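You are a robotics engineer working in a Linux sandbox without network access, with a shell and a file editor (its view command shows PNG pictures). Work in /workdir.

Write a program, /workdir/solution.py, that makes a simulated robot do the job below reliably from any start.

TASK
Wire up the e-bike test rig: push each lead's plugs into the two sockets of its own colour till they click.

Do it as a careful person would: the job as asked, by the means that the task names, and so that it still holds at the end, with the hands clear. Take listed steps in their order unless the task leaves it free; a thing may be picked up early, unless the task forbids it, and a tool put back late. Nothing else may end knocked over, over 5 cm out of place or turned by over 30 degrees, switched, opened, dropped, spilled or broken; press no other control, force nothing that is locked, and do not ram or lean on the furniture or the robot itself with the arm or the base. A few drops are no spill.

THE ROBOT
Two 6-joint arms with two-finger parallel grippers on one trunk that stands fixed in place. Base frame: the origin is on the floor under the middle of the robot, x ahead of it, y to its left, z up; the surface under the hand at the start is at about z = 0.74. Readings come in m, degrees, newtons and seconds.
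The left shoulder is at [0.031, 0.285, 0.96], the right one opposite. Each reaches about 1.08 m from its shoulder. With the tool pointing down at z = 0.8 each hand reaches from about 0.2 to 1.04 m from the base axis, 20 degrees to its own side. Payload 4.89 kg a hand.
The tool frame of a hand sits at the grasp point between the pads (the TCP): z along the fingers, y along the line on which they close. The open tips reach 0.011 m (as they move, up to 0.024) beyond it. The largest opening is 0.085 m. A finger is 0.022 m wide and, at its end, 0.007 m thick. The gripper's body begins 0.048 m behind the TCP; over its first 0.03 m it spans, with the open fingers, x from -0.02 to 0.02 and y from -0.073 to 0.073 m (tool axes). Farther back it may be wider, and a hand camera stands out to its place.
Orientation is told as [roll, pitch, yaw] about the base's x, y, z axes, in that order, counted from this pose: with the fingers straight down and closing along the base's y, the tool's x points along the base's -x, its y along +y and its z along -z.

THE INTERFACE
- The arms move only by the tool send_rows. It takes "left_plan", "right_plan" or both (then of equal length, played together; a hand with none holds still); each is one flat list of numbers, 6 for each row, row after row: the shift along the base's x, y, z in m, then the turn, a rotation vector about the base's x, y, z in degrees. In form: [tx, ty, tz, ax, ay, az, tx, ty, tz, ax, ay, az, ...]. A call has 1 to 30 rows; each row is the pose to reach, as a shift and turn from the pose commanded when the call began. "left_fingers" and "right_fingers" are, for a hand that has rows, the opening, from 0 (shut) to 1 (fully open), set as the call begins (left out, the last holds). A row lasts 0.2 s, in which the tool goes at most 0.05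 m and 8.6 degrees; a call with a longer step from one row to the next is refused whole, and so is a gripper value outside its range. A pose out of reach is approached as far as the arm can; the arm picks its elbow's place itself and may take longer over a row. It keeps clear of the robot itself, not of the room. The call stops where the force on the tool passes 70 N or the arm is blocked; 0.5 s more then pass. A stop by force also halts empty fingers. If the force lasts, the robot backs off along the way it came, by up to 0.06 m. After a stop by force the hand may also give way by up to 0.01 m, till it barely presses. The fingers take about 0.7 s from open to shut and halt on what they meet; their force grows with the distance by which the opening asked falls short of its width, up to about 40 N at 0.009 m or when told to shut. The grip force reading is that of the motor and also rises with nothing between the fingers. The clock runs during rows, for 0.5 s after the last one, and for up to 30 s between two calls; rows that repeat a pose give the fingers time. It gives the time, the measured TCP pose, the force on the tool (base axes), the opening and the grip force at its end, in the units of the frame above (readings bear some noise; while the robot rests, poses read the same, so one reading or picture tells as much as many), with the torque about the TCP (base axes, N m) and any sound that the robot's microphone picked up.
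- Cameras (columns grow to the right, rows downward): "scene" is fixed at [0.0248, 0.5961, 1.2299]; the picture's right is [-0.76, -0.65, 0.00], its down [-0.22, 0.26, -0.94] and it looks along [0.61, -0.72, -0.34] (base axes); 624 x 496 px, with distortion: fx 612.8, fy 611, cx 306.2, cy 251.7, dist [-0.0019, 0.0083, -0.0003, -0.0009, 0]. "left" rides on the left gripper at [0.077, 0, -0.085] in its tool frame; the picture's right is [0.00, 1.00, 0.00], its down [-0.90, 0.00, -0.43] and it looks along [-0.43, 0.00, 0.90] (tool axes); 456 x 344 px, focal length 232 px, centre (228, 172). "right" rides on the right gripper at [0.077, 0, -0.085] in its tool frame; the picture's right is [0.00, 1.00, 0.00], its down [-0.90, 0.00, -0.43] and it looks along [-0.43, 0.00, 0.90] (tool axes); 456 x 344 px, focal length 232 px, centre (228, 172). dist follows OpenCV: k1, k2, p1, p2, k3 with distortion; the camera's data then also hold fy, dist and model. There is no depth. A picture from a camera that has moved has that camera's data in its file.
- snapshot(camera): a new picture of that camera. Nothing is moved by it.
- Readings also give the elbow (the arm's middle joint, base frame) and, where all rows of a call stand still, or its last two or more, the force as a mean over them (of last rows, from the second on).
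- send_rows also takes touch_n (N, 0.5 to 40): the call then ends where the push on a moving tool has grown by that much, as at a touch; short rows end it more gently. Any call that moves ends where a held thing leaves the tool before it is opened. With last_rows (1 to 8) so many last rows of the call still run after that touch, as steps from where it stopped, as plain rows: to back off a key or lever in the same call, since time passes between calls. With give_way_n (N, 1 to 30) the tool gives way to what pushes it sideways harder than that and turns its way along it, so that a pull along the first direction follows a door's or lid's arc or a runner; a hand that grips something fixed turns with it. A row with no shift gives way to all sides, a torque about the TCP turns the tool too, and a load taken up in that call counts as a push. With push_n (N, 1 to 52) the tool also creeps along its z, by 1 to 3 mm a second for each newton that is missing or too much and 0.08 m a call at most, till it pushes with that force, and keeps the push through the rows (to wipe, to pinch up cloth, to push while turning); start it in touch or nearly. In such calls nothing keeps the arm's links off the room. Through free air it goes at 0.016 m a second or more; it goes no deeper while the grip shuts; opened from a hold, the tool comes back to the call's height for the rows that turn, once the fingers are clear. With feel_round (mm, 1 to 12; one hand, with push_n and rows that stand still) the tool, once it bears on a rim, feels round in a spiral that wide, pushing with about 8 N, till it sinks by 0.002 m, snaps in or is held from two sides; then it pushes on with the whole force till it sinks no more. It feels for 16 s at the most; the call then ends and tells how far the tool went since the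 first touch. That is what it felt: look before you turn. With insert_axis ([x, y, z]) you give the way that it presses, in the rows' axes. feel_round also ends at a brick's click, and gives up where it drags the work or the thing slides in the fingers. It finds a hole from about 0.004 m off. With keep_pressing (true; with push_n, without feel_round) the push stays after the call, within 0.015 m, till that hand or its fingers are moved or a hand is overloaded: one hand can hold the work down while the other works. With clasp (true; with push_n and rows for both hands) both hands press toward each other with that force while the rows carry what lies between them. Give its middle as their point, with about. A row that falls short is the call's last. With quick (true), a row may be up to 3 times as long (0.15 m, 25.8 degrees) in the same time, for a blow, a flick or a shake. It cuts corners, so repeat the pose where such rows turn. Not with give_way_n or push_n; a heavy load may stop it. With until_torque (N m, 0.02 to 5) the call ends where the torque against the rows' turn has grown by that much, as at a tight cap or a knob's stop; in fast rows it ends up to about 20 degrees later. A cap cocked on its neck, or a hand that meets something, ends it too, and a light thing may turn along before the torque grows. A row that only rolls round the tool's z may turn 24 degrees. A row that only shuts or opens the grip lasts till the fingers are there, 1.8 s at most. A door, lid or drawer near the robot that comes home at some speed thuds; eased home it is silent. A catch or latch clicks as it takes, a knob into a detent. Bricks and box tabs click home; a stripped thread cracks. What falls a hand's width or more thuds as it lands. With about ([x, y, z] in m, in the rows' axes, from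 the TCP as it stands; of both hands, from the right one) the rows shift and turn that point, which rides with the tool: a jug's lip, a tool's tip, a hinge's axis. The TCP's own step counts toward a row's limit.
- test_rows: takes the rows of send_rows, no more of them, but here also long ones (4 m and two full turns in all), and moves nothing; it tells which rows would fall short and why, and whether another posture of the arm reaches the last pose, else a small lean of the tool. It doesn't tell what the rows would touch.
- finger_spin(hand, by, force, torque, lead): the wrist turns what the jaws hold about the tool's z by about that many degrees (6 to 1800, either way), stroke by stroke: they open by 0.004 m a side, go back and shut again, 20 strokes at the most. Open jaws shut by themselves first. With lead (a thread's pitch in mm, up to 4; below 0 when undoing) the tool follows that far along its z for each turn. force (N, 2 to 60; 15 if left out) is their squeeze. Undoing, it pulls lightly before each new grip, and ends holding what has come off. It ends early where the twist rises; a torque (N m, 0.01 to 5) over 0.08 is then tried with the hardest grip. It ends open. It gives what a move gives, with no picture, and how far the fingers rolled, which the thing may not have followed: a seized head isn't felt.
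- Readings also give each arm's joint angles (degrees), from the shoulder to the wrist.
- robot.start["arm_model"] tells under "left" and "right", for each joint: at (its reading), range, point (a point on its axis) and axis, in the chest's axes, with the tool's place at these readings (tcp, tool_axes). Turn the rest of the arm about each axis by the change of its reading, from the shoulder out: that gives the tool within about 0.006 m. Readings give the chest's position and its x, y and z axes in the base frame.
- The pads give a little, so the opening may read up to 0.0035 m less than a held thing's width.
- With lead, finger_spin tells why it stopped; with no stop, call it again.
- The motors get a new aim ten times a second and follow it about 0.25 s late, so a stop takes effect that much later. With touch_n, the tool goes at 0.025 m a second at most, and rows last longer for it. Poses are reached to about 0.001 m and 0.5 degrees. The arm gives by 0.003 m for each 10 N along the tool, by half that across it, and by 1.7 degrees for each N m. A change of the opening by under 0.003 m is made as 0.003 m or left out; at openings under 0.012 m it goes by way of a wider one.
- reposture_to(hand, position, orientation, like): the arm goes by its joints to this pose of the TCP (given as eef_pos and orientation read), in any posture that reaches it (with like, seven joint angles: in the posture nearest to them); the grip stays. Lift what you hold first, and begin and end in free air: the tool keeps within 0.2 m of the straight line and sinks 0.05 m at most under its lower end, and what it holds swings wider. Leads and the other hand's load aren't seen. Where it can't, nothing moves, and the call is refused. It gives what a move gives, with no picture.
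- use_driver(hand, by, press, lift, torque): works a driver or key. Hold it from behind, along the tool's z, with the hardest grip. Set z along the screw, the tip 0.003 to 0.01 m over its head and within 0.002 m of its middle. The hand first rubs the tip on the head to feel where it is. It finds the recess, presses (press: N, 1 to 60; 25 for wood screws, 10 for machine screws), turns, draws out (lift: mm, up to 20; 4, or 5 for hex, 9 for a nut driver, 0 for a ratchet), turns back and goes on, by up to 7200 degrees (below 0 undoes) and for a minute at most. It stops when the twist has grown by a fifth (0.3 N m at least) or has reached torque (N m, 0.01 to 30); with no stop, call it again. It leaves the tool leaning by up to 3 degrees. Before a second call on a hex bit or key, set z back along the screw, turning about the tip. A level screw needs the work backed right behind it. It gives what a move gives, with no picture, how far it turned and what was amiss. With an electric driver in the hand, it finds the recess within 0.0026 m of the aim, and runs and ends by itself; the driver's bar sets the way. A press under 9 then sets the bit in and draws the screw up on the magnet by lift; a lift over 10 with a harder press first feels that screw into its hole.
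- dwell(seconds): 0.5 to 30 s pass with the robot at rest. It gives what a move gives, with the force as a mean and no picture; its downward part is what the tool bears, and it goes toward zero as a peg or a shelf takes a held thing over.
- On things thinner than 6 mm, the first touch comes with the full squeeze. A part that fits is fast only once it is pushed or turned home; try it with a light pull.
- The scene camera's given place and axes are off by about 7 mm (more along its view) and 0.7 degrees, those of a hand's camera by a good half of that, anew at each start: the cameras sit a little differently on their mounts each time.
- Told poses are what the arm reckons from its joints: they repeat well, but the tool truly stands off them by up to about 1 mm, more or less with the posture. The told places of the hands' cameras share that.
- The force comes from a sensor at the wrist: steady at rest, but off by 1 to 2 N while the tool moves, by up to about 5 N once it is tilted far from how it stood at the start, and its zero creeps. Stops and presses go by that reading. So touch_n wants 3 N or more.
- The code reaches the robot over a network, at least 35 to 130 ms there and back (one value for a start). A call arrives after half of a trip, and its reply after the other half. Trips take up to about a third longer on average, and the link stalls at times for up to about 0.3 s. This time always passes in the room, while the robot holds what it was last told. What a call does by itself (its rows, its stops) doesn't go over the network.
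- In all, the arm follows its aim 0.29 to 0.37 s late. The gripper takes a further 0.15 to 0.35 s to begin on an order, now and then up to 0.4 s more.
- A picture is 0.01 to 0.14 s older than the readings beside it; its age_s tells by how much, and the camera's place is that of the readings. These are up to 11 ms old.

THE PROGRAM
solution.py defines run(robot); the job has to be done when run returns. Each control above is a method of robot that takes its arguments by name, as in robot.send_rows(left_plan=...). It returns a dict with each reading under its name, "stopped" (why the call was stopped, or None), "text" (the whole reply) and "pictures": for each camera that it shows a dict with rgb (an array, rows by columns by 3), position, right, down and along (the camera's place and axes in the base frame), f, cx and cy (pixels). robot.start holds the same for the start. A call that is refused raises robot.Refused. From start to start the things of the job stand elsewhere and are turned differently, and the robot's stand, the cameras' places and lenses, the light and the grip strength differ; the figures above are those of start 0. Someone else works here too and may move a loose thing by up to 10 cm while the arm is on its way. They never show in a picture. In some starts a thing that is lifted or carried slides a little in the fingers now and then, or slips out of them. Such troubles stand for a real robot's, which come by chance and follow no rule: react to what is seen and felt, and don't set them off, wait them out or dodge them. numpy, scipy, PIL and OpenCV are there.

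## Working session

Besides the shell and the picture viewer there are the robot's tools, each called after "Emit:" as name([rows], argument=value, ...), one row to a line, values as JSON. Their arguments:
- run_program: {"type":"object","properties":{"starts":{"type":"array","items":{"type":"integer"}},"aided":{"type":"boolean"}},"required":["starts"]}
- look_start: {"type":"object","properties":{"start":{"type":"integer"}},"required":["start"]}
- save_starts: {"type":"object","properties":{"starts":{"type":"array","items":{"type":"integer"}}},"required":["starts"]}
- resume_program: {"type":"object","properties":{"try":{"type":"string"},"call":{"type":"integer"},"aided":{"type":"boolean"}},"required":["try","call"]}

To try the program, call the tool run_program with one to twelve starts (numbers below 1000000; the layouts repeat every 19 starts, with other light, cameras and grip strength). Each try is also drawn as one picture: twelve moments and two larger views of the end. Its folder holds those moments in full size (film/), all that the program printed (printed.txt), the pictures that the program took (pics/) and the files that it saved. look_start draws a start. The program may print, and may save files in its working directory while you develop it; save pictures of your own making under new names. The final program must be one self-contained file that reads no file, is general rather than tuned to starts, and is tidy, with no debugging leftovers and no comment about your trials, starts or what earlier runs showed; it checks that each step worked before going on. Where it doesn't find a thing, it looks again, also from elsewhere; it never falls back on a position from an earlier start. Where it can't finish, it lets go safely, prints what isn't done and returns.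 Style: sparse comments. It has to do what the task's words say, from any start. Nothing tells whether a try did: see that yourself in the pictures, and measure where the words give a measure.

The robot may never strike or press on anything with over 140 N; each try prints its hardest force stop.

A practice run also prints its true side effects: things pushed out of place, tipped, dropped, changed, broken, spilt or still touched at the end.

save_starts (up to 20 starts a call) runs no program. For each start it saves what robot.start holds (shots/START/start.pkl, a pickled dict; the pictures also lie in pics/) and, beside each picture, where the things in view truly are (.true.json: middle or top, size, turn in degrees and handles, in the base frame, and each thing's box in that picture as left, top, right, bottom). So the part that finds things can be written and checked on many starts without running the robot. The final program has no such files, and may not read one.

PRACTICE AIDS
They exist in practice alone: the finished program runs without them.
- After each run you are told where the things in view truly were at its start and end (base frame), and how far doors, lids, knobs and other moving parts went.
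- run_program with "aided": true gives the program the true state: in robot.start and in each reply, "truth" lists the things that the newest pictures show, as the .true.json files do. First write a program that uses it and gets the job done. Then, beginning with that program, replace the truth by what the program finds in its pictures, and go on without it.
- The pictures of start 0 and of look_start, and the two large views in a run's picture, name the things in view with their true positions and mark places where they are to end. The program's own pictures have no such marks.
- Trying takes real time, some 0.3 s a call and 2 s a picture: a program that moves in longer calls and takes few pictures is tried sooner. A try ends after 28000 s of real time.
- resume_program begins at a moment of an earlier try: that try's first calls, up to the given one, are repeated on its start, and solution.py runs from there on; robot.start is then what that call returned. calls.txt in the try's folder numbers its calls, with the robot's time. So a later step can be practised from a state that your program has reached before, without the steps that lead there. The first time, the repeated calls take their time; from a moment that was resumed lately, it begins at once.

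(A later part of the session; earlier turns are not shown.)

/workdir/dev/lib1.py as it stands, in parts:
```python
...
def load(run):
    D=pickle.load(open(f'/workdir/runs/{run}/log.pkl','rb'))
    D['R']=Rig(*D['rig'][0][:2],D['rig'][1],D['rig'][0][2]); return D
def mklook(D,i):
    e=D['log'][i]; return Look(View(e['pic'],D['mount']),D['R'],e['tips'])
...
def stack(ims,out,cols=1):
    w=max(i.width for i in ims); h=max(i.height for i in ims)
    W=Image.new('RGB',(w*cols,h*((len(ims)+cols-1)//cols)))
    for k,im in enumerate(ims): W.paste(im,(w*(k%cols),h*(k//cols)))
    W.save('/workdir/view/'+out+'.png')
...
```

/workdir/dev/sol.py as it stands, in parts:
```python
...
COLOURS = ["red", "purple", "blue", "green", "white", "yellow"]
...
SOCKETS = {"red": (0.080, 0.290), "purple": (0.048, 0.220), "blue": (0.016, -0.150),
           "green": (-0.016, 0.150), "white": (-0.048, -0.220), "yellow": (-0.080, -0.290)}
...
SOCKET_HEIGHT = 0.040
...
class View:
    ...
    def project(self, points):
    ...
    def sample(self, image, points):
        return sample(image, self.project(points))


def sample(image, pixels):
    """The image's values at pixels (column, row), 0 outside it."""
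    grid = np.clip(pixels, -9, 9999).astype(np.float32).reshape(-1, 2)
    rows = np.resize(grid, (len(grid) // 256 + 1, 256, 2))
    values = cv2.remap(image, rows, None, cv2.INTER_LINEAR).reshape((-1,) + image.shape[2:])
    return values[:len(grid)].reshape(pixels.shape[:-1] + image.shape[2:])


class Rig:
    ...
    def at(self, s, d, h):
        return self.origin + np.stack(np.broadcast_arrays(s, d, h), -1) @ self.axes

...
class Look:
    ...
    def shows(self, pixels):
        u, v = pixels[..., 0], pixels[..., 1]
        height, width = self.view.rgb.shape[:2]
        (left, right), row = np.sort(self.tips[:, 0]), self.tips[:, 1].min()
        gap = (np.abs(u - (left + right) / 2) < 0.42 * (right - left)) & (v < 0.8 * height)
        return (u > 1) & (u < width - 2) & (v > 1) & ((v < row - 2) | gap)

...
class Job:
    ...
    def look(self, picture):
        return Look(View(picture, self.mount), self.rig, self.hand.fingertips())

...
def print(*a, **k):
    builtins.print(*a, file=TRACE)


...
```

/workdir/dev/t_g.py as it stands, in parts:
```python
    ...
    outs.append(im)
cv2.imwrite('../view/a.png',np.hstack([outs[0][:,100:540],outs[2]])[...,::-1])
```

```bash
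cd /workdir; cat dev/p_plan.py
```

```text
ENTRY_HEIGHT = 0.054


class Scene:
    """The leads as one survey shows them; seated maps the places of filled sockets to their colours."""

    def __init__(self, looks, rig, seated):
        self.looks, self.rig = sorted(looks, key=lambda look: look.view.axes[2, 2]), rig
        self.seated = {s: colour for s, colour in seated.items() if not self.shows_empty(s, colour)}
        self.vacant = {colour: [s for s in SOCKETS[colour] if s not in self.seated] for colour in COLOURS}
        self.plugs = {colour: find_plugs(looks, rig, colour, len(places))
                      for colour, places in self.vacant.items() if places}
        self.home = [Plug(colour, np.r_[rig.at(s, PLUG_FRONT, SOCKET_HEIGHT), rig.inward, 0], 1.0)
                     for s, colour in self.seated.items()]
        self.rigid = np.array([plug_skin(plug.pose) for plug in self.home]).reshape(-1, 3)
        self.cloud = find_cables(self.looks, rig, self.loose() + self.home)

    def loose(self):
        return [plug for plugs in self.plugs.values() for plug in plugs]

    def refine(self, look, plug):
        """Take in a close look at a plug; its better pose, or None if it no longer lies there."""
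        self.looks = [look] + self.looks
        better = fit_plug(self.looks + [look], plug, self.rig.bench)
        if likeness([look], plug.colour, better.pose) < 0.4:
            return None
        self.plugs[plug.colour] = [better if other is plug else other for other in self.plugs[plug.colour]]
        self.cloud = find_cables(self.looks, self.rig, self.loose() + self.home)
        return better

    def shows_empty(self, s, colour):
        """Whether some look sees clean through where a plug in this socket would be."""
        for look in self.looks:
            pixels = look.view.project(self.rig.at(s, np.arange(0.018, 0.034, 0.002), SOCKET_HEIGHT))
            covered = np.maximum(sample(look.tints[colour], pixels), sample(look.others(colour), pixels))
            if look.shows(pixels).all() and covered.mean() < 0.15:
                return True
        return False

    def trace(self, plug):
        """Points down the plug's cable, 6 mm apart, each with the heading that leads back to the plug."""
        points = self.cloud[plug.colour]
        at, way, path, gaps = plug.centre + OUTLINE_T[0] * plug_axes(plug.pose), -unit(plug.heading), [], 0
        while len(path) < 14 and gaps < 4:
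            ahead = at + 0.006 * way
            offset = points - ahead
            near = ((np.abs(offset @ way) < 0.004) & (np.abs(offset @ np.cross(UP, way)) < 0.006)
                    & (np.abs(offset[:, 2]) < 0.009))
            gaps = 0 if near.any() else gaps + 1
            if near.any():
                middle = offset[near].mean(0)
                ahead = ahead + middle - (middle @ way) * way
                way = (0.009 * way + ahead - at) * (1, 1, 0)
                way /= np.linalg.norm(way)
            at = ahead
            path.append((at, np.arctan2(-way[1], -way[0]), gaps == 0))
        return [(point, heading) for point, heading, seen in path if seen]

    def around(self, plug, cable):
        """All points of the leads but those of this plug and of the given stretch of its cable."""
        own = self.cloud[plug.colour]
        for point in [point for point, _ in cable] + list(plug.centre + np.outer([-0.024, -0.012, 0, 0.012], plug_axes(plug.pose))):
            own = own[np.linalg.norm((own - point) * (1, 1, 0.6), axis=1) > 0.01]
        return np.concatenate([own] + [self.cloud[other] for other in COLOURS if other != plug.colour]
                              + [plug_skin(other.pose) for other in self.loose() if other is not plug])


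class Grip:
    """A way to take a plug or cable at a point: entry is how far aside the shut fingers go down, if they must."""

    def __init__(self, bench, point, heading, lean, opening, aside, top):
        self.point, self.heading, self.lean, self.opening, self.aside, self.top = point, heading, lean, opening, aside, top
        self.axes = tool_axes(heading, lean)
        self.entry, self.cost = None, 0.0
        front, heel = self.axes @ (-HALF_FINGER, 0, TIP), self.axes @ (HALF_FINGER, 0, TIP)
        self.position = point + 0.011 * unit(heading) - front + aside * self.axes[:, 1]
        self.position[2] = max(bench + 0.0006, point[2] - 0.0075) - heel[2]

    def raised(self, by, aside=0.0):
        return self.position + self.axes[:, 2] * by / self.axes[2, 2] + aside * self.axes[:, 1]


def finger_room(points, opening):
    """How far points (tool axes) lie outside the fingers' outer faces; large where they pass before or behind."""
    x, y, z = points.T
    width = np.interp(z, [-0.065, -0.021, -0.014, 0.014, 0.018], [0.055, 0.027, 0.013, 0.013, 0.007])
    abreast = (np.abs(x) < np.where(z > -0.012, 0.013, 0.017)) & (z < TIP + 0.002)
    return np.where(abreast, np.abs(y) - opening / 2 - width, 1.0)


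def rate_grip(scene, grip, points):
    """Fill in the grip's entry and cost: below 1 it is clean, from 10 on it would catch another cable."""
    rig = scene.rig
    rigid = (scene.rigid - grip.position) @ grip.axes
    if (max(stretch(grip.position, grip.axes), stretch(grip.raised(ENTRY_HEIGHT), grip.axes)) > LONGEST_STRETCH
            or rig_clearance(rig, grip.position, grip.axes, grip.opening) < 0.001
            or finger_room(rigid, grip.opening).min(initial=1) < 0.002):
        return np.inf
    local = (points - grip.position) @ grip.axes
    high = points[:, 2] > grip.top + 0.007
    room = finger_room(local[~high], grip.opening).min(initial=1)
    cost = 150 * np.clip(0.004 - room, 0, 0.004) + (10 - 500 * room if room < -0.001 else 0)
    floating = local[high & (np.abs(local[:, 0]) < 0.014)]
    if np.abs(floating[:, 1]).min(initial=1) > grip.opening / 2 + 0.012:
        return cost
    # Shut fingers go down beside the hanging cables and then shoulder them out of the way.
    lever = np.clip(rig.local(floating @ grip.axes.T + grip.position)[:, 1] - 0.035, 0.005, 0.04)
    best = np.inf
    for entry in np.arange(-0.04, 0.041, 0.004):
        side = floating[:, 1] - entry
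        pushed = np.maximum(grip.opening / 2 + 0.013 - np.sign(side) * floating[:, 1], 0)
        price = 1 + 15 * abs(entry) + 1.5 * (pushed / lever).max() + 200 * max(0.015 - np.abs(side).min(), 0)
        if (price < best and np.abs(side).min() > 0.009
                and finger_room(rigid - (0, entry, -0.012), 0).min(initial=1) > 0.002
                and rig_clearance(rig, grip.raised(0.012, entry), grip.axes, 0) > 0.001
                and stretch(grip.raised(ENTRY_HEIGHT, entry), grip.axes) < LONGEST_STRETCH):
            best, grip.entry = price, entry
    return cost + min(best, 20)


def best_grip(scene, point, heading, radius, points):
    if abs(wrap(heading - scene.rig.inward)) > np.radians(100):
        return None
    points = points[np.linalg.norm((points - point)[:, :2], axis=1) < 0.08]
    grips = []
    for lean, slack, aside in itertools.product((15, 25, 35), (0.012, 0.0065), (0, 0.0015, -0.0015)):
        if aside and slack > 0.01:
            continue
        grip = Grip(scene.rig.bench, point, heading, lean, 2 * radius + slack, aside, point[2] + radius)
        grip.cost = rate_grip(scene, grip, points) + (lean - 15) / 50 + 15 * (0.012 - slack) + 100 * abs(aside)
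        grips.append(grip)
    best = min(grips, key=lambda grip: grip.cost)
    return best if np.isfinite(best.cost) else None


def body_grip(scene, plug):
    return best_grip(scene, plug.centre, plug.heading, PLUG_RADIUS, scene.around(plug, scene.trace(plug)[:4]))


def plan_shift(scene, plug, shun):
    """For a plug that can't be taken where it lies: a grip on it or on its cable, and where to draw that to."""
    rig, cable = scene.rig, scene.trace(plug)
    points = scene.around(plug, cable)
    holds = [(plug.centre, plug.heading, PLUG_RADIUS)] + [(point, heading, 0.0023) for point, heading in cable[2:]]
    grips = []
    for point, heading, radius in holds:
        for facing in (heading, heading + np.pi):
            base = np.r_[point[:2], rig.bench + radius] if point[2] < rig.bench + 0.011 else point
            grip = best_grip(scene, base, facing, radius, points)
            if grip:
                grip.radius = radius
                grip.cost += 30 * np.linalg.norm(point - plug.centre) + shun(point)
                grips.append(grip)
    plans = []
    for grip in sorted(grips, key=lambda grip: grip.cost)[:5]:
        cost, pose = free_place(scene, plug, grip, points)
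        if pose:
            plans.append((grip.cost + cost, grip, pose))
    return min(plans, key=lambda plan: plan[0], default=None)


def at_rest(spread):
    """Distance from the face and splay of a loose plug that lies so far beside its lead's seated one."""
    return 0.027 + 2.4 * spread ** 2, 5.5 * spread


def free_place(scene, plug, grip, points):
    """Where to move the tool (position, axes) that holds this plug or its cable, so that the plug lies clear."""
    rig, best = scene.rig, (np.inf, None)
    s, d, _ = rig.local(plug.centre)
    splay = wrap(plug.heading - rig.inward)
    anchors = [a for a in SOCKETS[plug.colour] if a in scene.seated]
    if anchors:
        side = np.sign(scene.vacant[plug.colour][0] - anchors[0])
        places = [(anchors[0] + x, *at_rest(x), 3.0 * (x * side < 0)) for x in np.arange(-0.17, 0.171, 0.01)]
    else:
        places = [(s + ds, d + dd, splay * share, 10 * max(dd, 0)) for share in (1, 0.5, 0)
                  for ds in np.arange(-0.09, 0.091, 0.015) for dd in np.arange(-0.09, 0.091, 0.015) if 0.04 < d + dd < 0.17]
    fixed = np.concatenate([points, scene.rigid, [(9, 9, 9)]])
    everything = cKDTree(fixed[:, :2])
    hanging = cKDTree(fixed[fixed[:, 2] > rig.bench + 0.018, :2])
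    for new_s, new_d, new_splay, cost in places:
        centre, heading, turn = rig.at(new_s, new_d, PLUG_RADIUS), rig.inward + new_splay, new_splay - splay
        tool = centre + Rotation.from_rotvec(turn * UP).apply(grip.position - plug.centre)
        tool[2] = grip.position[2]
        axes, way = tool_axes(grip.heading + turn, grip.lean), np.linalg.norm(tool - grip.position)
        body = centre + np.outer([-0.012, 0, 0.012], unit(heading))
        brushed = hanging.query(np.linspace(grip.position, tool, 20)[:, :2])[0] < 0.01
        dragged = way * (1 - brushed.argmax() / 20) * brushed.any()
        cost += (300 * max(0.028 - everything.query(body[:, :2])[0].min(), 0) + 10 * way + 0.5 * abs(turn)
                 + 40 * dragged + 300 * max(dragged - 0.04, 0) + 4 * max(abs(new_splay) - 0.9, 0)
                 + 200 * max(0.03 - np.hypot(new_s - s, new_d - d) - 0.03 * abs(turn), 0))
        if (cost < best[0] and -0.31 < new_s < 0.36 and abs(wrap(grip.heading + turn - rig.inward)) < np.radians(100)
                and stretch(centre + 0.02 * UP, tool_axes(heading, 15)) < LONGEST_STRETCH - 0.012
                and stretch(tool, axes) < LONGEST_STRETCH and rig_clearance(rig, tool, axes, 0.03) > 0.004):
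            best = (cost, (tool, axes))
    return best


def cover(colour, s, d):
    """How badly this lead, once plugged in at both ends, stands in the way of taking a plug at (s, d)."""
    first, second = SOCKETS[colour]
    share = np.linspace(0, 1, 41)
    arc_s = first + (second - first) * (share - 0.11 * np.sin(2 * np.pi * share))
    arc_d = 0.04 + 0.095 * np.sin(np.pi * share) ** 0.9
    nearness = np.clip((0.034 - np.hypot(arc_s - s, arc_d - d - 0.01)) / 0.014, 0, 1)
    return (nearness * np.interp(arc_d, [0.04, 0.07, 0.1, 0.13], [4, 1.5, 1.5, 3])).max()


def openings(scene, colour):
    """The ways to begin a lead: (plug, socket, where that plug lies, where the other will come to lie)."""
    rig, (low, high) = scene.rig, sorted(SOCKETS[colour])
    plugs = scene.plugs[colour]
    places = [rig.local(plug.centre)[:2] for plug in plugs]
    if len(plugs) < 2:
        return [(plug, s, at, at) for plug, at in zip(plugs, places) for s in scene.vacant[colour]]
    across = unit(np.angle(sum(np.exp(1j * plug.heading) for plug in plugs)) + np.pi / 2)
    order = (0, 1) if (plugs[1].centre - plugs[0].centre) @ across > 0 else (1, 0)
    ways = []
    for (a, b), s, side in ((order, low, 1), (order[::-1], high, -1)):
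        spread = np.clip(side * (places[b][0] - s) + 0.01, 0.0, 0.16)
        ways.append((plugs[a], s, places[a], (s + side * spread, at_rest(spread)[0])))
    return ways


def rank_openings(scene):
    """The next plug and socket of each way to go on, with the trouble that it makes for the plugs still to come."""
    leads = [colour for colour in scene.plugs if scene.plugs[colour]]
    ways = {colour: openings(scene, colour) for colour in leads}
    trouble = {(colour, k, other): cover(other, *first) + cover(other, *second)
               for colour in leads for k, (_, _, first, second) in enumerate(ways[colour])
               for other in COLOURS if other != colour}

    def price(colour, k, before):
        _, s, first, second = ways[colour][k]
        cramped = np.interp(abs(second[0] - s), [0.025, 0.055], [5, 0]) * (second is not first)
        return 3 * abs(first[0] - s) + cramped + sum(trouble[colour, k, other] for other in before)

    done = [colour for colour in COLOURS if len(scene.vacant[colour]) < 2]
    ranked = []
    for colour in leads:
        rest = [other for other in leads if other != colour and other not in done]
        later = min(sum(min(price(lead, k, {colour, *done, *order[:i]}) for k in range(len(ways[lead])))
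                        for i, lead in enumerate(order)) for order in itertools.permutations(rest))
        begun = -50 * (colour in done)
        ranked += [(begun + later + price(colour, k, set(done) - {colour}), way[0], way[1])
                   for k, way in enumerate(ways[colour])]
    return ranked
```

```bash
cd /workdir; cat dev/p_job.py; cat dev/p_dbg.py; cat dev/lib1.py
```

```text
# Places for the hand's camera: s, d, h, then the tool's lean and turn in degrees.
OVERVIEW = (0.0, 0.30, 0.34, 20, 0)
RING_VIEWS = [(-0.22, 0.19, 0.12, 45, 0), (-0.10, 0.16, 0.12, 45, 35), (0.0, 0.15, 0.17, 20, 0),
              (0.10, 0.16, 0.12, 45, -35), (0.22, 0.19, 0.12, 45, 0)]
LEAD_VIEWS = [(-0.22, 0.185, 0.28, 0, 0), (-0.10, 0.30, 0.24, 22, 0), (0.12, 0.185, 0.28, 0, 0),
              (0.22, 0.29, 0.22, 22, 0)]
CARRY_HEIGHT = 0.066
STANDOFF = PIN_TIP + 0.006


class Job:
    def __init__(self, robot):
        self.hand, self.idle_hand = Hand(robot, "left"), Hand(robot, "right")
        self.rig, self.mount, self.places = None, np.zeros(6), {}
        self.seated, self.failures = {}, []

    def travel(self, *poses, opening=None, berth=0.008, **options):
        """Move through poses, swerving where the hand would come near the rig."""
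        hand, path = self.hand, [(self.hand.aim, self.hand.aim_axes)]
        for pose in poses:
            path += between(path[-1], pose, 0.035)
        width = max(hand.width, opening or 0)
        swerved = [(p + self.rig.axes[1] * max(berth - rig_clearance(self.rig, p, r, width), 0), r) for p, r in path]
        return hand.move(*swerved[1:], opening=opening, **options)

    def picture_from(self, s, d, h, lean, turn):
        axes = tool_axes(self.rig.inward + np.radians(turn), lean)
        position = self.rig.at(s, d, h) - axes @ CAMERA_ON_TOOL
        while stretch(position, axes) > LONGEST_STRETCH:
            position = position + 0.03 * (SHOULDER - position) * (1, 1, 0)
        self.travel((position, axes), opening=FULL_OPENING, berth=0.03, rest=1)
        return self.hand.picture()

    def look(self, picture):
        return Look(View(picture, self.mount), self.rig, self.hand.fingertips())

    def locate_rig(self):
        """Find the rig roughly, then measure it and the hand camera's seat from the rings; False if not found."""
        self.idle_hand.move((np.array([0.42, -0.60, 1.20]), None))
        for lookout in (None, (0.45, 0.25, -70), (0.65, 0.2, -90), (0.35, 0.15, -30)):
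            if lookout:
                self.hand.move((np.array([*lookout[:2], 1.1]), tool_axes(np.radians(lookout[2]), 15)), rest=1)
            score, self.rig = search_rig(View(self.hand.picture(None if lookout else "scene")))
            if score < 0.2:
                continue
            pictures = [self.picture_from(*OVERVIEW)]
            score, self.rig = search_rig(View(pictures[0]))
            if score < 0.2:
                continue
            pictures += [self.picture_from(*place) for place in RING_VIEWS]
            measured = calibrate(pictures, self.rig)
            self.picture_from(*OVERVIEW) if not measured else None
            if measured:
                self.rig, self.mount, places = measured
                self.places = dict(zip([s for colour in COLOURS for s in SOCKETS[colour]], places))
                note_rig(self)  #dbg
                return True
        return False

    def survey(self):
        views = LEAD_VIEWS[::-1] if self.rig.local(self.hand.position)[0] > 0 else LEAD_VIEWS
        looks = []
        for place in views:
            looks.append(self.look(self.picture_from(*place)))
            note_look(self, "survey", looks[-1])  #dbg
        scene = Scene(looks, self.rig, self.seated)
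        note_scene(self, scene)  #dbg
        self.seated = scene.seated
        return scene

    def shun(self, point):
        return sum(4 for place in self.failures if np.linalg.norm((place - point)[:2]) < 0.012)

    def look_closer(self, scene, plug):
        """The plug as seen again from just above it, or None if it no longer lies there."""
        heading = self.rig.inward + np.clip(wrap(plug.heading - self.rig.inward), -1.3, 1.3)
        axes = tool_axes(heading, 15)
        position = plug.centre - 0.095 * axes[:, 2]
        while stretch(position, axes) > LONGEST_STRETCH:
            position = position + 0.02 * (SHOULDER - position) * (1, 1, 0)
        self.travel((position + 0.03 * UP, axes), (position, axes), opening=0.05, rest=1)
        look = self.look(self.hand.picture())
        note_look(self, "hover", look)  #dbg
        return scene.refine(look, plug)

    def rise(self, opening=None):
        """Let go, if so told, and draw the fingers straight back out from among the leads."""
        hand = self.hand
        if opening:
            hand.move(opening=opening, rest=3)
        height = self.rig.local(hand.aim)[2]
        hand.shift(hand.axes[:, 2] * max(0.1 - height, 0.01) / hand.axes[2, 2], step=0.015)

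    def take(self, grip, narrowest, widest):
        """Close the fingers at the grip; whether what they hold is of the expected width."""
        hand = self.hand
        aside = grip.entry or 0.0
        self.travel((grip.raised(ENTRY_HEIGHT + 0.015, aside), grip.axes), berth=0.001, rest=2,
                    opening=grip.opening if grip.entry is None else 0.0)
        hand.settle(grip.raised(ENTRY_HEIGHT + 0.015, aside), grip.axes, 0.0008)
        if grip.entry is not None:
            over = max(grip.top + 0.002 - self.rig.bench, 0.0)
            if not (hand.move((grip.raised(over, aside), None), step=0.005, touch_n=6)
                    and hand.move((grip.raised(over), None), step=0.005, touch_n=6)):
                note(self, "blocked on entry")  #dbg
                return False
            hand.move(opening=grip.opening, rest=3)
        hand.move((grip.position, None), step=0.005, touch_n=5)
        short = hand.position[2] - grip.position[2]
        if short > 0.003:
            note(self, "blocked, short %.1f" % (short * 1e3))  #dbg
            note_look(self, "blocked", self.look(hand.picture()))  #dbg
            return False
        hand.move(opening=0.0, rest=4)
        note(self, "short %.1f width %.1f" % (short * 1e3, hand.width * 1e3))  #dbg
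        return narrowest < hand.width < widest

    def carry(self, scene, plug, held, start, axes):
        """Bring the held plug to its start pose before a socket, over the plugs already in."""
        hand, rig = self.hand, self.rig
        lifted = hand.aim + 0.008 * UP
        ends = plug.centre + np.outer([-0.02, 0, 0.012, PIN_TIP], unit(plug.heading))
        if len(scene.rigid) and cKDTree(scene.rigid[:, :2]).query(ends[:, :2])[0].min() < 0.009:
            outward = lifted + rig.axes[1] * max(0.052 - rig.local(ends)[:, 1].min(), 0)
            path = [(lifted, hand.aim_axes), (outward, hand.aim_axes)]
        else:
            path = [(lifted, hand.aim_axes)]
        s, d, _ = rig.local(path[-1][0] + hand.aim_axes @ held)
        path.append((rig.at(s, max(d + 0.005, 0.045), CARRY_HEIGHT) - hand.aim_axes @ held, hand.aim_axes))
        path.append((start + (CARRY_HEIGHT - SOCKET_HEIGHT) * UP + 0.008 * rig.axes[1], axes))
        return self.travel(*path, (start, axes), berth=0.001, step=0.02, touch_n=8, rest=1)

    def plug_in(self, scene, plug, grip, s):
        """Take the plug and push it into the socket at s; whether it clicked."""
        hand, rig = self.hand, self.rig
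        if not self.take(grip, 0.0105, 0.0145):
            self.rise(grip.opening)
            return False
        held = (plug.centre - hand.position) @ hand.axes * (1, 0, 1)
        note_held(self, "grip", plug, held)  #dbg
        lean = grip.lean - np.degrees(plug.pitch)
        for roll in range(0, 46, 5):
            axes = tool_axes(rig.inward, lean, roll)
            if stretch(rig.at(self.places[s], 0.0, CARRY_HEIGHT) - axes @ held, axes) < LONGEST_STRETCH:
                break

        def before(d):
            return rig.at(self.places[s], d, SOCKET_HEIGHT) - axes @ held

        if not self.carry(scene, plug, held, before(STANDOFF), axes) or hand.width < 0.0105:
            note(self, "carry failed w %.1f" % (hand.width * 1e3))  #dbg
            self.put_down(held)
            return False
        hand.settle(before(STANDOFF), axes, 0.0004)
        note_held(self, "pre roll %d" % roll, plug, held)  #dbg
        if self.push_home(before, held):
            self.seated[s] = plug.colour
            self.rise(0.02)
            return True
        hand.move((before(STANDOFF + 0.005), None), step=0.005)
        self.put_down(held)
        return False

    def push_home(self, before, held):
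        hand, outward = self.hand, self.rig.axes[1]
        idle, clicked = hand.force, False
        trail = ""  #dbg
        for d in np.arange(PLUG_FRONT - 0.001, -0.006, -0.003):
            hand.move((before(d), None), step=0.003, rest=1)
            depth, push = (hand.position - before(0)) @ outward, (hand.force - idle) @ outward
            trail += " | %.1f %.0fN %s" % (depth * 1e3, push, hand.heard)  #dbg
            if clicked:
                break
            clicked = "snap" in hand.heard
            if hand.halted or push > 48 or depth > PIN_TIP - 0.002:
                break
        note(self, "push" + trail)  #dbg
        if not clicked:
            note_held(self, "miss", None, held)  #dbg
        hand.move((hand.position, None), step=0.004)
        return clicked

    def put_down(self, held):
        """Lay whatever is held on the bench, away from the sockets."""
        hand, rig = self.hand, self.rig
        if hand.width > 0.002:
            s, d, _ = rig.local(hand.aim + hand.aim_axes @ held)
            axes = tool_axes(rig.inward, 15)
            self.travel((rig.at(s, max(d, 0.07), CARRY_HEIGHT) - axes @ held, axes), step=0.02)
            hand.shift((0.012 - CARRY_HEIGHT) * UP, step=0.005, touch_n=5)
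        self.rise(0.022)

    def shift_plug(self, scene, plug):
        """Draw a plug that can't be taken where it lies out to a free place."""
        plan = plan_shift(scene, plug, self.shun)
        if not plan:
            note(self, "no shift plan")  #dbg
            return
        _, grip, (position, axes) = plan
        note_grip(self, "shift r%.1f cost %.1f to %s" % (grip.radius * 1e3, plan[0], self.rig.local(position).round(3)), grip)  #dbg
        self.failures.append(grip.point)
        if self.take(grip, 1.2 * grip.radius - 0.001, 2 * grip.radius + 0.003):
            hand = self.hand
            hand.move((hand.aim + 0.004 * UP, None), (position + 0.004 * UP, axes), step=0.005, touch_n=6)
        self.rise(grip.opening)

    def advance(self, scene):
        options = []
        for trouble, plug, s in rank_openings(scene):
            grip = body_grip(scene, plug)
            options.append((trouble + min(grip.cost if grip else 15, 15) + self.shun(plug.centre), s, plug))
        if not options:
            note(self, "no plug")  #dbg
            return
        _, s, rough = min(options, key=lambda option: option[0])
        plug = self.look_closer(scene, rough)
        note_plug(self, ("" if plug else "GONE ") + "to %.0f [%s]" % (s * 1e3, " ".join("%s%.0f" % (p.colour[0], c) for c, _, p in options)), plug or rough)  #dbg
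        grip = plug and body_grip(scene, plug)
        note_grip(self, "body", grip)  #dbg
        if plug and (not grip or grip.cost + self.shun(plug.centre) >= 8):
            self.shift_plug(scene, plug)
        elif not (plug and self.plug_in(scene, plug, grip, s)):
            self.failures.append(rough.centre)

    def wire(self):
        for _ in range(24):
            scene = self.survey()
            if not any(scene.vacant.values()):
                break
            self.advance(scene)


def run(robot):
    job = Job(robot)
    if job.locate_rig():
        job.wire()
    missing = [colour for colour in COLOURS for s in SOCKETS[colour] if s not in job.seated]
    print("Not plugged in: " + ", ".join(missing) if missing else "All twelve plugs are in.")


import pickle, time, io, traceback, builtins
TRACE = io.StringIO()


def print(*a, **k):
    builtins.print(*a, file=TRACE)


LOG = dict(log=[], scenes=[])
STATE = dict(reply=None, calls=0, t0=time.time(), truth={})
np.set_printoptions(suppress=True, precision=3, linewidth=200)


def note_reply(reply):
    STATE["reply"] = reply
    if reply.get("stopped") or "out of reach" in reply.get("text", ""):
        text = str(reply.get("stopped") or "out of reach")
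        print("   !! t%.0f %s F %s" % (reply["time"], "touch" if "as much as was asked" in text else text[:150], reply["left_ft_force"]))
    heard = str(reply.get("heard") or "")
    if heard and heard != "snap":
        print("   !! t%.0f heard: %s" % (reply["time"], heard))


def note(job, text):
    print("   " + text)


def note_rig(job):
    LOG.update(rig=(job.rig.origin, job.rig.yaw), mount=job.mount, places=job.places)
    print("rig", job.rig.origin, round(np.degrees(job.rig.yaw), 1), "mount", job.mount * 1e3)


def note_look(job, tag, look):
    hand = job.hand
    picture = dict(look.view.picture)
    LOG["log"].append(dict(tag=tag, pic=picture, p=hand.position, R=hand.axes, w=hand.width, tips=hand.fingertips(),
                           truth=STATE.get("snap_truth"), t=hand.reply["time"], call=STATE["calls"], seated=dict(job.seated)))


def describe(job, plug):
    s, d, h = job.rig.local(plug.centre) * 1e3
    text = "%s(%.0f,%.0f,%.0f %.0f/%.0f %.2f)" % (plug.colour[:3], s, d, h, np.degrees(wrap(plug.heading - job.rig.inward)), np.degrees(plug.pitch), plug.score)
    return text


def truth_near(colour, point):
    things = [t for t in STATE.get("snap_truth") or [] if t["name"] == colour + " plug"]
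    return min(things, key=lambda t: np.linalg.norm(np.array(t["centre"]) - point), default=None)


def note_scene(job, scene):
    lost = set(job.seated) - set(scene.seated)
    missing = [c for c in scene.plugs if len(scene.plugs[c]) < len(scene.vacant[c])]
    print("#%d call %d t%.0f real %.0f seated %d%s%s" % (len(LOG["log"]) - 4, STATE["calls"], job.hand.reply["time"], time.time() - STATE["t0"], len(scene.seated),
          " LOST %s" % lost if lost else "", " MISSING %s" % missing if missing else ""))


def note_plug(job, text, plug):
    true = truth_near(plug.colour, plug.centre)
    off = " err %s" % (job.rig.axes @ (plug.centre - true["centre"]) * 1e3).round(1) if true else ""
    print("   %s %s%s" % (describe(job, plug), text, off))


def note_grip(job, text, grip):
    print("   %s grip" % text, grip and "at %s lean %d open %.0f aside %.1f entry %s cost %.1f" % (job.rig.local(grip.point), grip.lean, grip.opening * 1e3, grip.aside * 1e3, grip.entry and round(grip.entry * 1e3), grip.cost))


def note_held(job, tag, plug, held):
    hand = job.hand
    note_look(job, tag, job.look(hand.picture()))
    colour = STATE["colour"] = plug.colour if plug else STATE["colour"]
    LOG["log"][-1].update(held=held, colour=colour)
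    true = truth_near(colour, hand.position)
    if true:
        print("   %s held %s true %s tilt %s" % (tag, (held * 1e3).round(1), ((true["centre"] - hand.position) @ hand.axes * 1e3).round(1), true.get("tilt")))


class Counted:
    def __init__(self, robot):
        self._robot, self.start = robot, robot.start
        self.Refused = robot.Refused

    def __getattr__(self, name):
        def call(**k):
            STATE["calls"] += 1
            reply = getattr(self._robot, name)(**k)
            if name == "snapshot":
                STATE["snap_truth"] = reply.get("truth")
            return reply
        return call


_run = run


def run(robot):
    try:
        _run(Counted(robot))
    except Exception:
        print(traceback.format_exc())
    finally:
        open("trace.txt", "w").write(TRACE.getvalue())
        builtins.print("\n".join(TRACE.getvalue().splitlines()[-2:]))
        pickle.dump(LOG, open("log.pkl", "wb"))
import sys,pickle,time,re; sys.path.insert(0,'/workdir/dev')
from sol import *
from builtins import print
from PIL import Image, ImageDraw
import glob
def load(run):
    D=pickle.load(open(f'/workdir/runs/{run}/log.pkl','rb'))
    D['R']=Rig(*D['rig'][0][:2],D['rig'][1],D['rig'][0][2]); return D
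def mklook(D,i):
    e=D['log'][i]; return Look(View(e['pic'],D['mount']),D['R'],e['tips'])
def mkscene(D,i):
    n=0
    while i+n<len(D['log']) and D['log'][i+n]['tag']=='survey' and n<4: n+=1
    return Scene([mklook(D,i+k) for k in range(n)],D['R'],D['log'][i]['seated'])
RGB=dict(red=(220,30,30),purple=(140,50,200),blue=(30,90,230),green=(20,160,60),white=(200,200,200),yellow=(230,200,0))
def draw(sc,k=2000,grips=()):
    rig=sc.rig; W=Image.new('RGB',(int(0.87*k),int(0.28*k)+int(0.06*k)),(40,40,40)); dr=ImageDraw.Draw(W)
    xy=lambda s,d:((s+0.42)*k,(0.28-d)*k)
    for c,P in sc.cloud.items():
        L=rig.local(P); L=L[np.argsort(L[:,2])]
        for s,d,h in L:
            x,y=xy(s,d); col=RGB[c]
            if h>0.0196: dr.rectangle((x-1,y-1,x+1,y+1),fill=tuple(int(0.5*v+127) for v in col))
            else: dr.rectangle((x-1,y-1,x+1,y+1),fill=tuple(int(0.7*v) for v in col))
            dr.point((x,0.34*k-h*k),fill=col)
    for c,ps in sc.plugs.items():
        for p in ps:
            a,b=rig.local(p.centre+np.outer([-0.0245,0.0245],plug_axes(p.pose)))
            dr.line(xy(*a[:2])+xy(*b[:2]),fill=(0,255,255)); x,y=xy(*b[:2]); dr.ellipse((x-2,y-2,x+2,y+2),fill=(0,255,255))
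            dr.text(xy(*a[:2]),'%.2f h%.0f'%(p.score,rig.local(p.centre)[2]*1e3),fill=(255,255,255))
    for c in COLOURS:
        for s in SOCKETS[c]:
            x,y=xy(s,0); dr.rectangle((x-10,y-3,x+10,y+3),fill=RGB[c] if s in sc.seated else None,outline=RGB[c])
    return W
def stack(ims,out,cols=1):
    w=max(i.width for i in ims); h=max(i.height for i in ims)
    W=Image.new('RGB',(w*cols,h*((len(ims)+cols-1)//cols)))
    for k,im in enumerate(ims): W.paste(im,(w*(k%cols),h*(k//cols)))
    W.save('/workdir/view/'+out+'.png')
def hovered(D,i):
    """scene refined with hover look at index i, and the plug hovered over"""
    j=i-1
    while D['log'][j]['tag']!='survey': j-=1
    while j>0 and D['log'][j-1]['tag']=='survey' and D['log'][j-1]['seated']==D['log'][j]['seated'] and i-j<4: j-=1
    sc=mkscene(D,j); e=D['log'][i]; aim=e['p']+0.095*e['R'][:,2]
    p=min(sc.loose(),key=lambda p:np.linalg.norm(p.centre-aim))
    return sc,sc.refine(mklook(D,i),p) or p
def local_draw(sc,p,k=2800,size=440):
    """obstacles round a plug, plug heading down"""
    W=Image.new('RGB',(size,size),(30,30,30)); dr=ImageDraw.Draw(W); P=sc.around(p,sc.trace(p)[:4]); P=np.concatenate([P,sc.rigid]); P=P[np.argsort(P[:,2])]
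    f,sd=unit(p.heading),unit(p.heading+np.pi/2)
    xy=lambda q:(size/2+(q-p.centre)@sd*k,size*0.6+(q-p.centre)@f*k)
    for q in P:
        h=(q[2]-sc.rig.bench); x,y=xy(q); c=[(60,60,255),(0,200,255),(0,220,0),(255,255,0),(255,128,0),(255,0,0),(255,0,255)][int(np.clip(h/0.0065,0,6))]
        dr.rectangle((x-1,y-1,x+1,y+1),fill=c)
    for q in plug_skin(p.pose): dr.point(xy(q),fill=(255,255,255))
    for q,_ in sc.trace(p): x,y=xy(q); dr.ellipse((x-2,y-2,x+2,y+2),outline=(255,255,255))
    return W
```

```bash
cd /workdir/dev; cat e8.py; cat logmont.py; cat t_seat.py; nproc; free -g; ls ../runs; python - <<'E'
from lib1 import *
D=load('012_start4')
for i,e in enumerate(D['log']): print(i,e['tag'],end='; ')
E
```

```text
def wire(job):
    hand,rig=job.hand,job.rig
    def shots(tag,ss):
        for s in ss:
            note_look(job,f'{tag} A {s}',job.look(job.picture_from(s,0.125,0.16,15,0)))
    allS=sorted(job.places)
    shots('pre',allS)
    axes=tool_axes(rig.inward,15); held=np.array([-0.0005,0,0.0205])
    def grab(s,out):
        before=lambda d: rig.at(job.places[s],d,SOCKET_HEIGHT)-axes@held
        job.travel((before(0.016+out)-0.07*axes[:,2],axes),opening=0.02,rest=3)
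        ok=hand.move((before(0.016+out),None),step=0.005,touch_n=5); hand.move(opening=0,rest=4); print('grab',s,ok,hand.width,hand.force)
        return before
    for s,out in ((-0.016,0.005),(0.15,0.002),(-0.15,0)):
        before=grab(s,out); print(job.push_home(before,held)); job.rise(0.02); shots('reseat',[s])
    for s in (-0.22,0.048,-0.08):
        before=grab(s,0); f0=hand.force; tr=''
        for k in range(1,16):
            hand.move((before(0.016+k*0.001),None),rest=1); d=(hand.position-before(0))@rig.axes[1]; tr+=' | %.1f %.0fN %s'%(d*1e3,(hand.force-f0)@rig.axes[1],hand.heard)
            if d>0.0178: break
        print('pull',s,tr); hand.move((hand.position,None)); job.rise(0.02); shots('pulled',[s])
    shots('post',allS)
Job.wire=wire
STATE['colour']='green'
import sys,pickle,re
from PIL import Image, ImageDraw
out,cols,sc=sys.argv[1],int(sys.argv[2]),float(sys.argv[3]); ims=[]
for a in sys.argv[4:]:
    run,pat=a.split(':')
    for i,e in enumerate(pickle.load(open(f'/workdir/runs/{run}/log.pkl','rb'))['log']):
        if 'pic' in e and re.search(pat,f"#{i}# {e['tag']}"):
            im=Image.fromarray(e['pic']['rgb']); im=im.resize((int(im.width*sc),int(im.height*sc)),Image.LANCZOS)
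            ImageDraw.Draw(im).text((3,im.height-12),f"{run} #{i} {e['tag']}",fill=(255,255,0)); ims.append(im)
w=max(i.width for i in ims); h=max(i.height for i in ims)
W=Image.new('RGB',(w*cols,h*((len(ims)+cols-1)//cols)))
for k,im in enumerate(ims): W.paste(im,(w*(k%cols),h*(k//cols)))
W.save('/workdir/view/'+out+'.png'); print(len(ims))
from lib1 import *
from scipy import ndimage
def standout(looks,plug):
    t=np.arange(-0.034,0.001,0.0005); y=np.linspace(-0.009,0.009,25); axis=plug_axes(plug.pose); shifts=np.arange(-0.004,0.0091,0.00025)
    tot=np.zeros(len(shifts)); n=0
    for look in looks:
        side=np.cross(axis,plug.centre-look.view.position); dist=np.linalg.norm(plug.centre-look.view.position); sin=np.linalg.norm(side)/dist; side/=np.linalg.norm(side)
        px=look.view.project(plug.centre+t[:,None,None]*axis+y[:,None]*side)
        if not look.shows(px).all() or sin<0.6: continue
        w=sample(look.tints[plug.colour],px).mean(1)*0.018
        clear=ndimage.minimum_filter1d(sample(look.others(plug.colour),px).mean(1)<0.12,5)
        if clear.sum()<35: continue
        r=np.interp(t-shifts[:,None],np.r_[-0.025,OUTLINE_T],np.r_[CABLE_RADIUS,OUTLINE_R])
        model=ndimage.gaussian_filter1d(2*r,dist/look.view.focal[0]/0.0005,axis=1,mode='nearest')
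        e=(w-model)[:,clear]; e=e-np.median(e,1,keepdims=True)
        tot+=np.minimum(np.abs(e),0.0012).sum(1)/dist**2; n+=1
    return (shifts[tot.argmin()],n) if n else (np.nan,0)
if __name__=='__main__':
  for run in ['009_start0','010_start1','010_start2','010_start3','010_start4']:
    D=load(run); rig=D['R']; S=[i for i,e in enumerate(D['log']) if e['tag']=='survey'][::4]
    for i in S[-7::6]:
        looks=[mklook(D,i+k) for k in range(4)]; seated=D['log'][i]['seated']
        print(run,i,' '.join('%s%+.1f/%d'%(c[0],v[0]*1e3,v[1]) for s,c in sorted(seated.items()) for v in [standout(looks,Plug(c,np.r_[rig.at(D['places'][s],PLUG_FRONT,SOCKET_HEIGHT),rig.inward,0],1))]))
2
               total        used        free      shared  buff/cache   available
Mem:               3           0           3           0           0           3
Swap:              0           0           0
002_start1
003_start0
004_start0
005_start0
005_start12
005_start16
005_start4
005_start6
005_start9
006_start0
007_start0
007_start1
007_start2
007_start3
008_start0
009_start0
010_start1
010_start2
010_start3
010_start4
011_start2
012_start4
0 pre A -0.29; 1 pre A -0.22; 2 pre A -0.15; 3 pre A -0.08; 4 pre A -0.048; 5 pre A -0.016; 6 pre A 0.016; 7 pre A 0.048; 8 pre A 0.08; 9 pre A 0.15; 10 pre A 0.22; 11 pre A 0.29; 12 miss; 13 reseat A -0.016; 14 miss; 15 reseat A 0.15; 16 miss; 17 reseat A -0.15; 18 pulled A -0.22; 19 pulled A 0.048; 20 pulled A -0.08; 21 post A -0.29; 22 post A -0.22; 23 post A -0.15; 24 post A -0.08; 25 post A -0.048; 26 post A -0.016; 27 post A 0.016; 28 post A 0.048; 29 post A 0.08; 30 post A 0.15; 31 post A 0.22; 32 post A 0.29; 
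```

```bash
cd /workdir/dev; python logmont.py a 2 2 '012_start4:#(5|25|28|24)#'; cat > t_so.py <<'E'
from lib1 import *
D=load('012_start4'); rig=D['R']
ims=[]
def patch(look,s):
    y,d=np.meshgrid(np.arange(-0.02,0.02,0.00025),np.arange(-0.015,0.055,0.00025))
    px=look.view.project(rig.at(D['places'][s]-y,d,SOCKET_HEIGHT))
    return cv2.remap(look.view.rgb,px.astype(np.float32),None,cv2.INTER_CUBIC)
for i in list(range(12))+list(range(21,33)):
    e=D['log'][i]; s=float(e['tag'].split()[-1]); im=Image.fromarray(patch(mklook(D,i),s)); ImageDraw.Draw(im).text((2,2),e['tag'],fill=(255,255,0)); ims.append(im)
stack(ims,'b',12)
E
python t_so.py
```

```text
4
```

View /workdir/view/a.png

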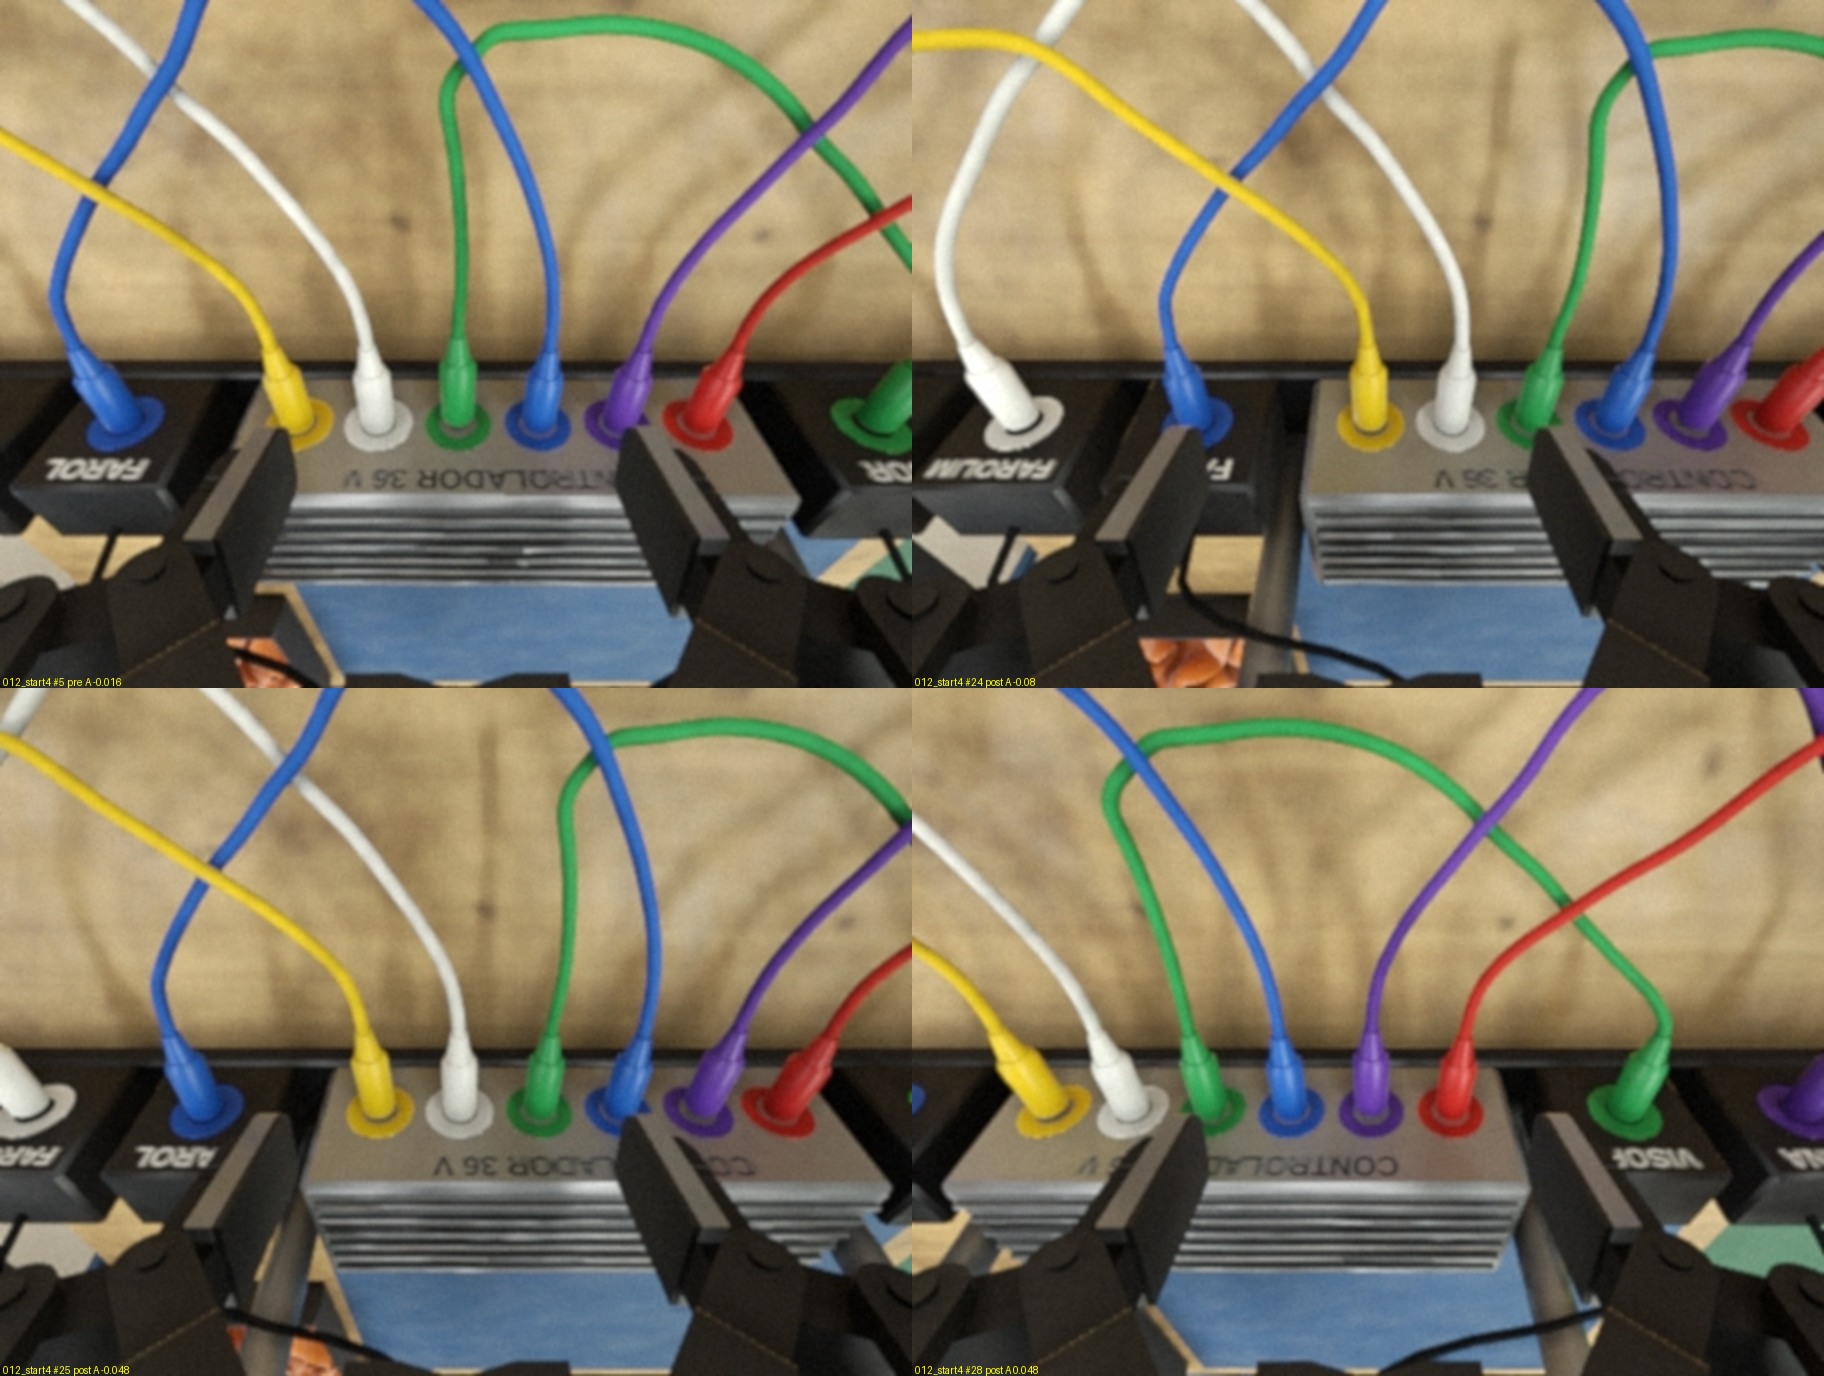

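View /workdir/view/b.png

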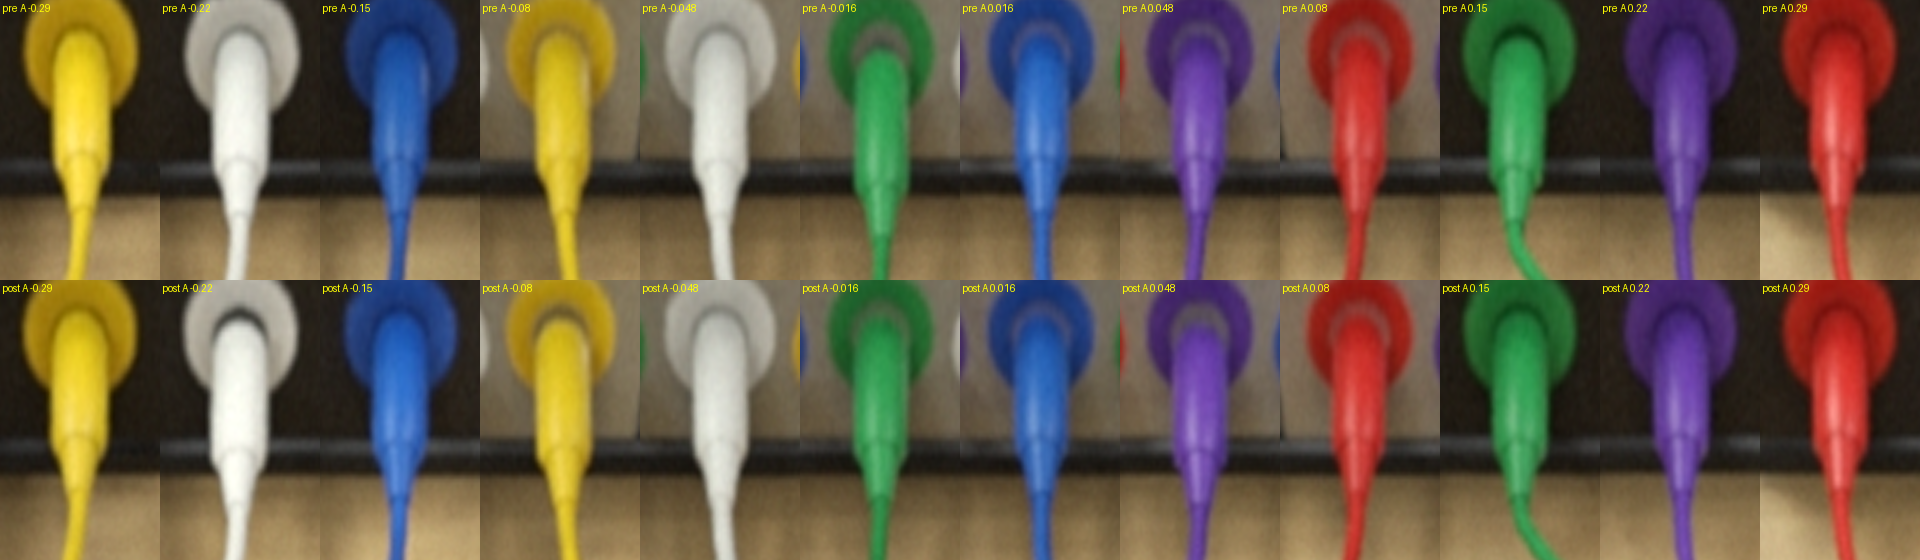

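```bash
cd /workdir/dev; cat > t_so2.py <<'E'
from lib1 import *
from scipy import ndimage
D=load('012_start4'); rig=D['R']
col={s:c for c in COLOURS for s in SOCKETS[c]}
def standout(look,rig,s,colour):
    """edge-step along rear shoulder: compare colour at radius 5.6mm"""
    d=np.arange(0.008,0.05,0.00025)
    centre=rig.at(s,d,SOCKET_HEIGHT)
    side=np.cross(rig.axes[1],centre[0]-look.view.position); side/=np.linalg.norm(side)
    y=np.arange(-0.010,0.0101,0.0005)
    px=look.view.project(centre[:,None]+y[:,None]*side)
    if not look.shows(px).all(): return None
    P=sample(look.view.rgb.astype(np.float32),px)
    bg=(P[:,:3].mean(1)[:,None]*(y<0)[None,:,None]+P[:,-3:].mean(1)[:,None]*(y>=0)[None,:,None])
    fg=np.median(P[(d>0.012)&(d<0.025)][:,np.abs(y)<0.005].reshape(-1,3),0)
    fg=np.where((y<0)[None,:,None],np.median(P[(d>0.012)&(d<0.025)][:,(y<-0.003)&(y>-0.005)].reshape(-1,3),0),np.median(P[(d>0.012)&(d<0.025)][:,(y>0.003)&(y<0.005)].reshape(-1,3),0))
    a=np.clip(((P-bg)*(fg-bg)).sum(-1)/np.maximum(((fg-bg)**2).sum(-1),50),0,1)
    a[:,np.abs(y)<0.0015]=1
    return d,a.sum(1)*0.0005, sample(look.tints[colour],px).sum(1)*0.0005
import matplotlib; matplotlib.use('Agg'); import matplotlib.pyplot as plt
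f,A=plt.subplots(4,3,figsize=(18,12))
for k,s in enumerate(sorted(col)):
    for i,c in ((k,'b'),(21+k,'r')):
        r=standout(mklook(D,i),rig,D['places'][s],col[s])
        if r: A.flat[k].plot(r[0]*1e3,r[1]*1e3,c); A.flat[k].plot(r[0]*1e3,r[2]*1e3,c+':')
    A.flat[k].set_title(f'{col[s]} {s}'); A.flat[k].grid(); A.flat[k].set_ylim(2,16)
plt.tight_layout(); plt.savefig('../view/a.png',dpi=80)
E
python t_so2.py
```

```text
Traceback (most recent call last):
  File "/workdir/dev/t_so2.py", line 20, in <module>
    import matplotlib; matplotlib.use('Agg'); import matplotlib.pyplot as plt
    ^^^^^^^^^^^^^^^^^
ModuleNotFoundError: No module named 'matplotlib'
```

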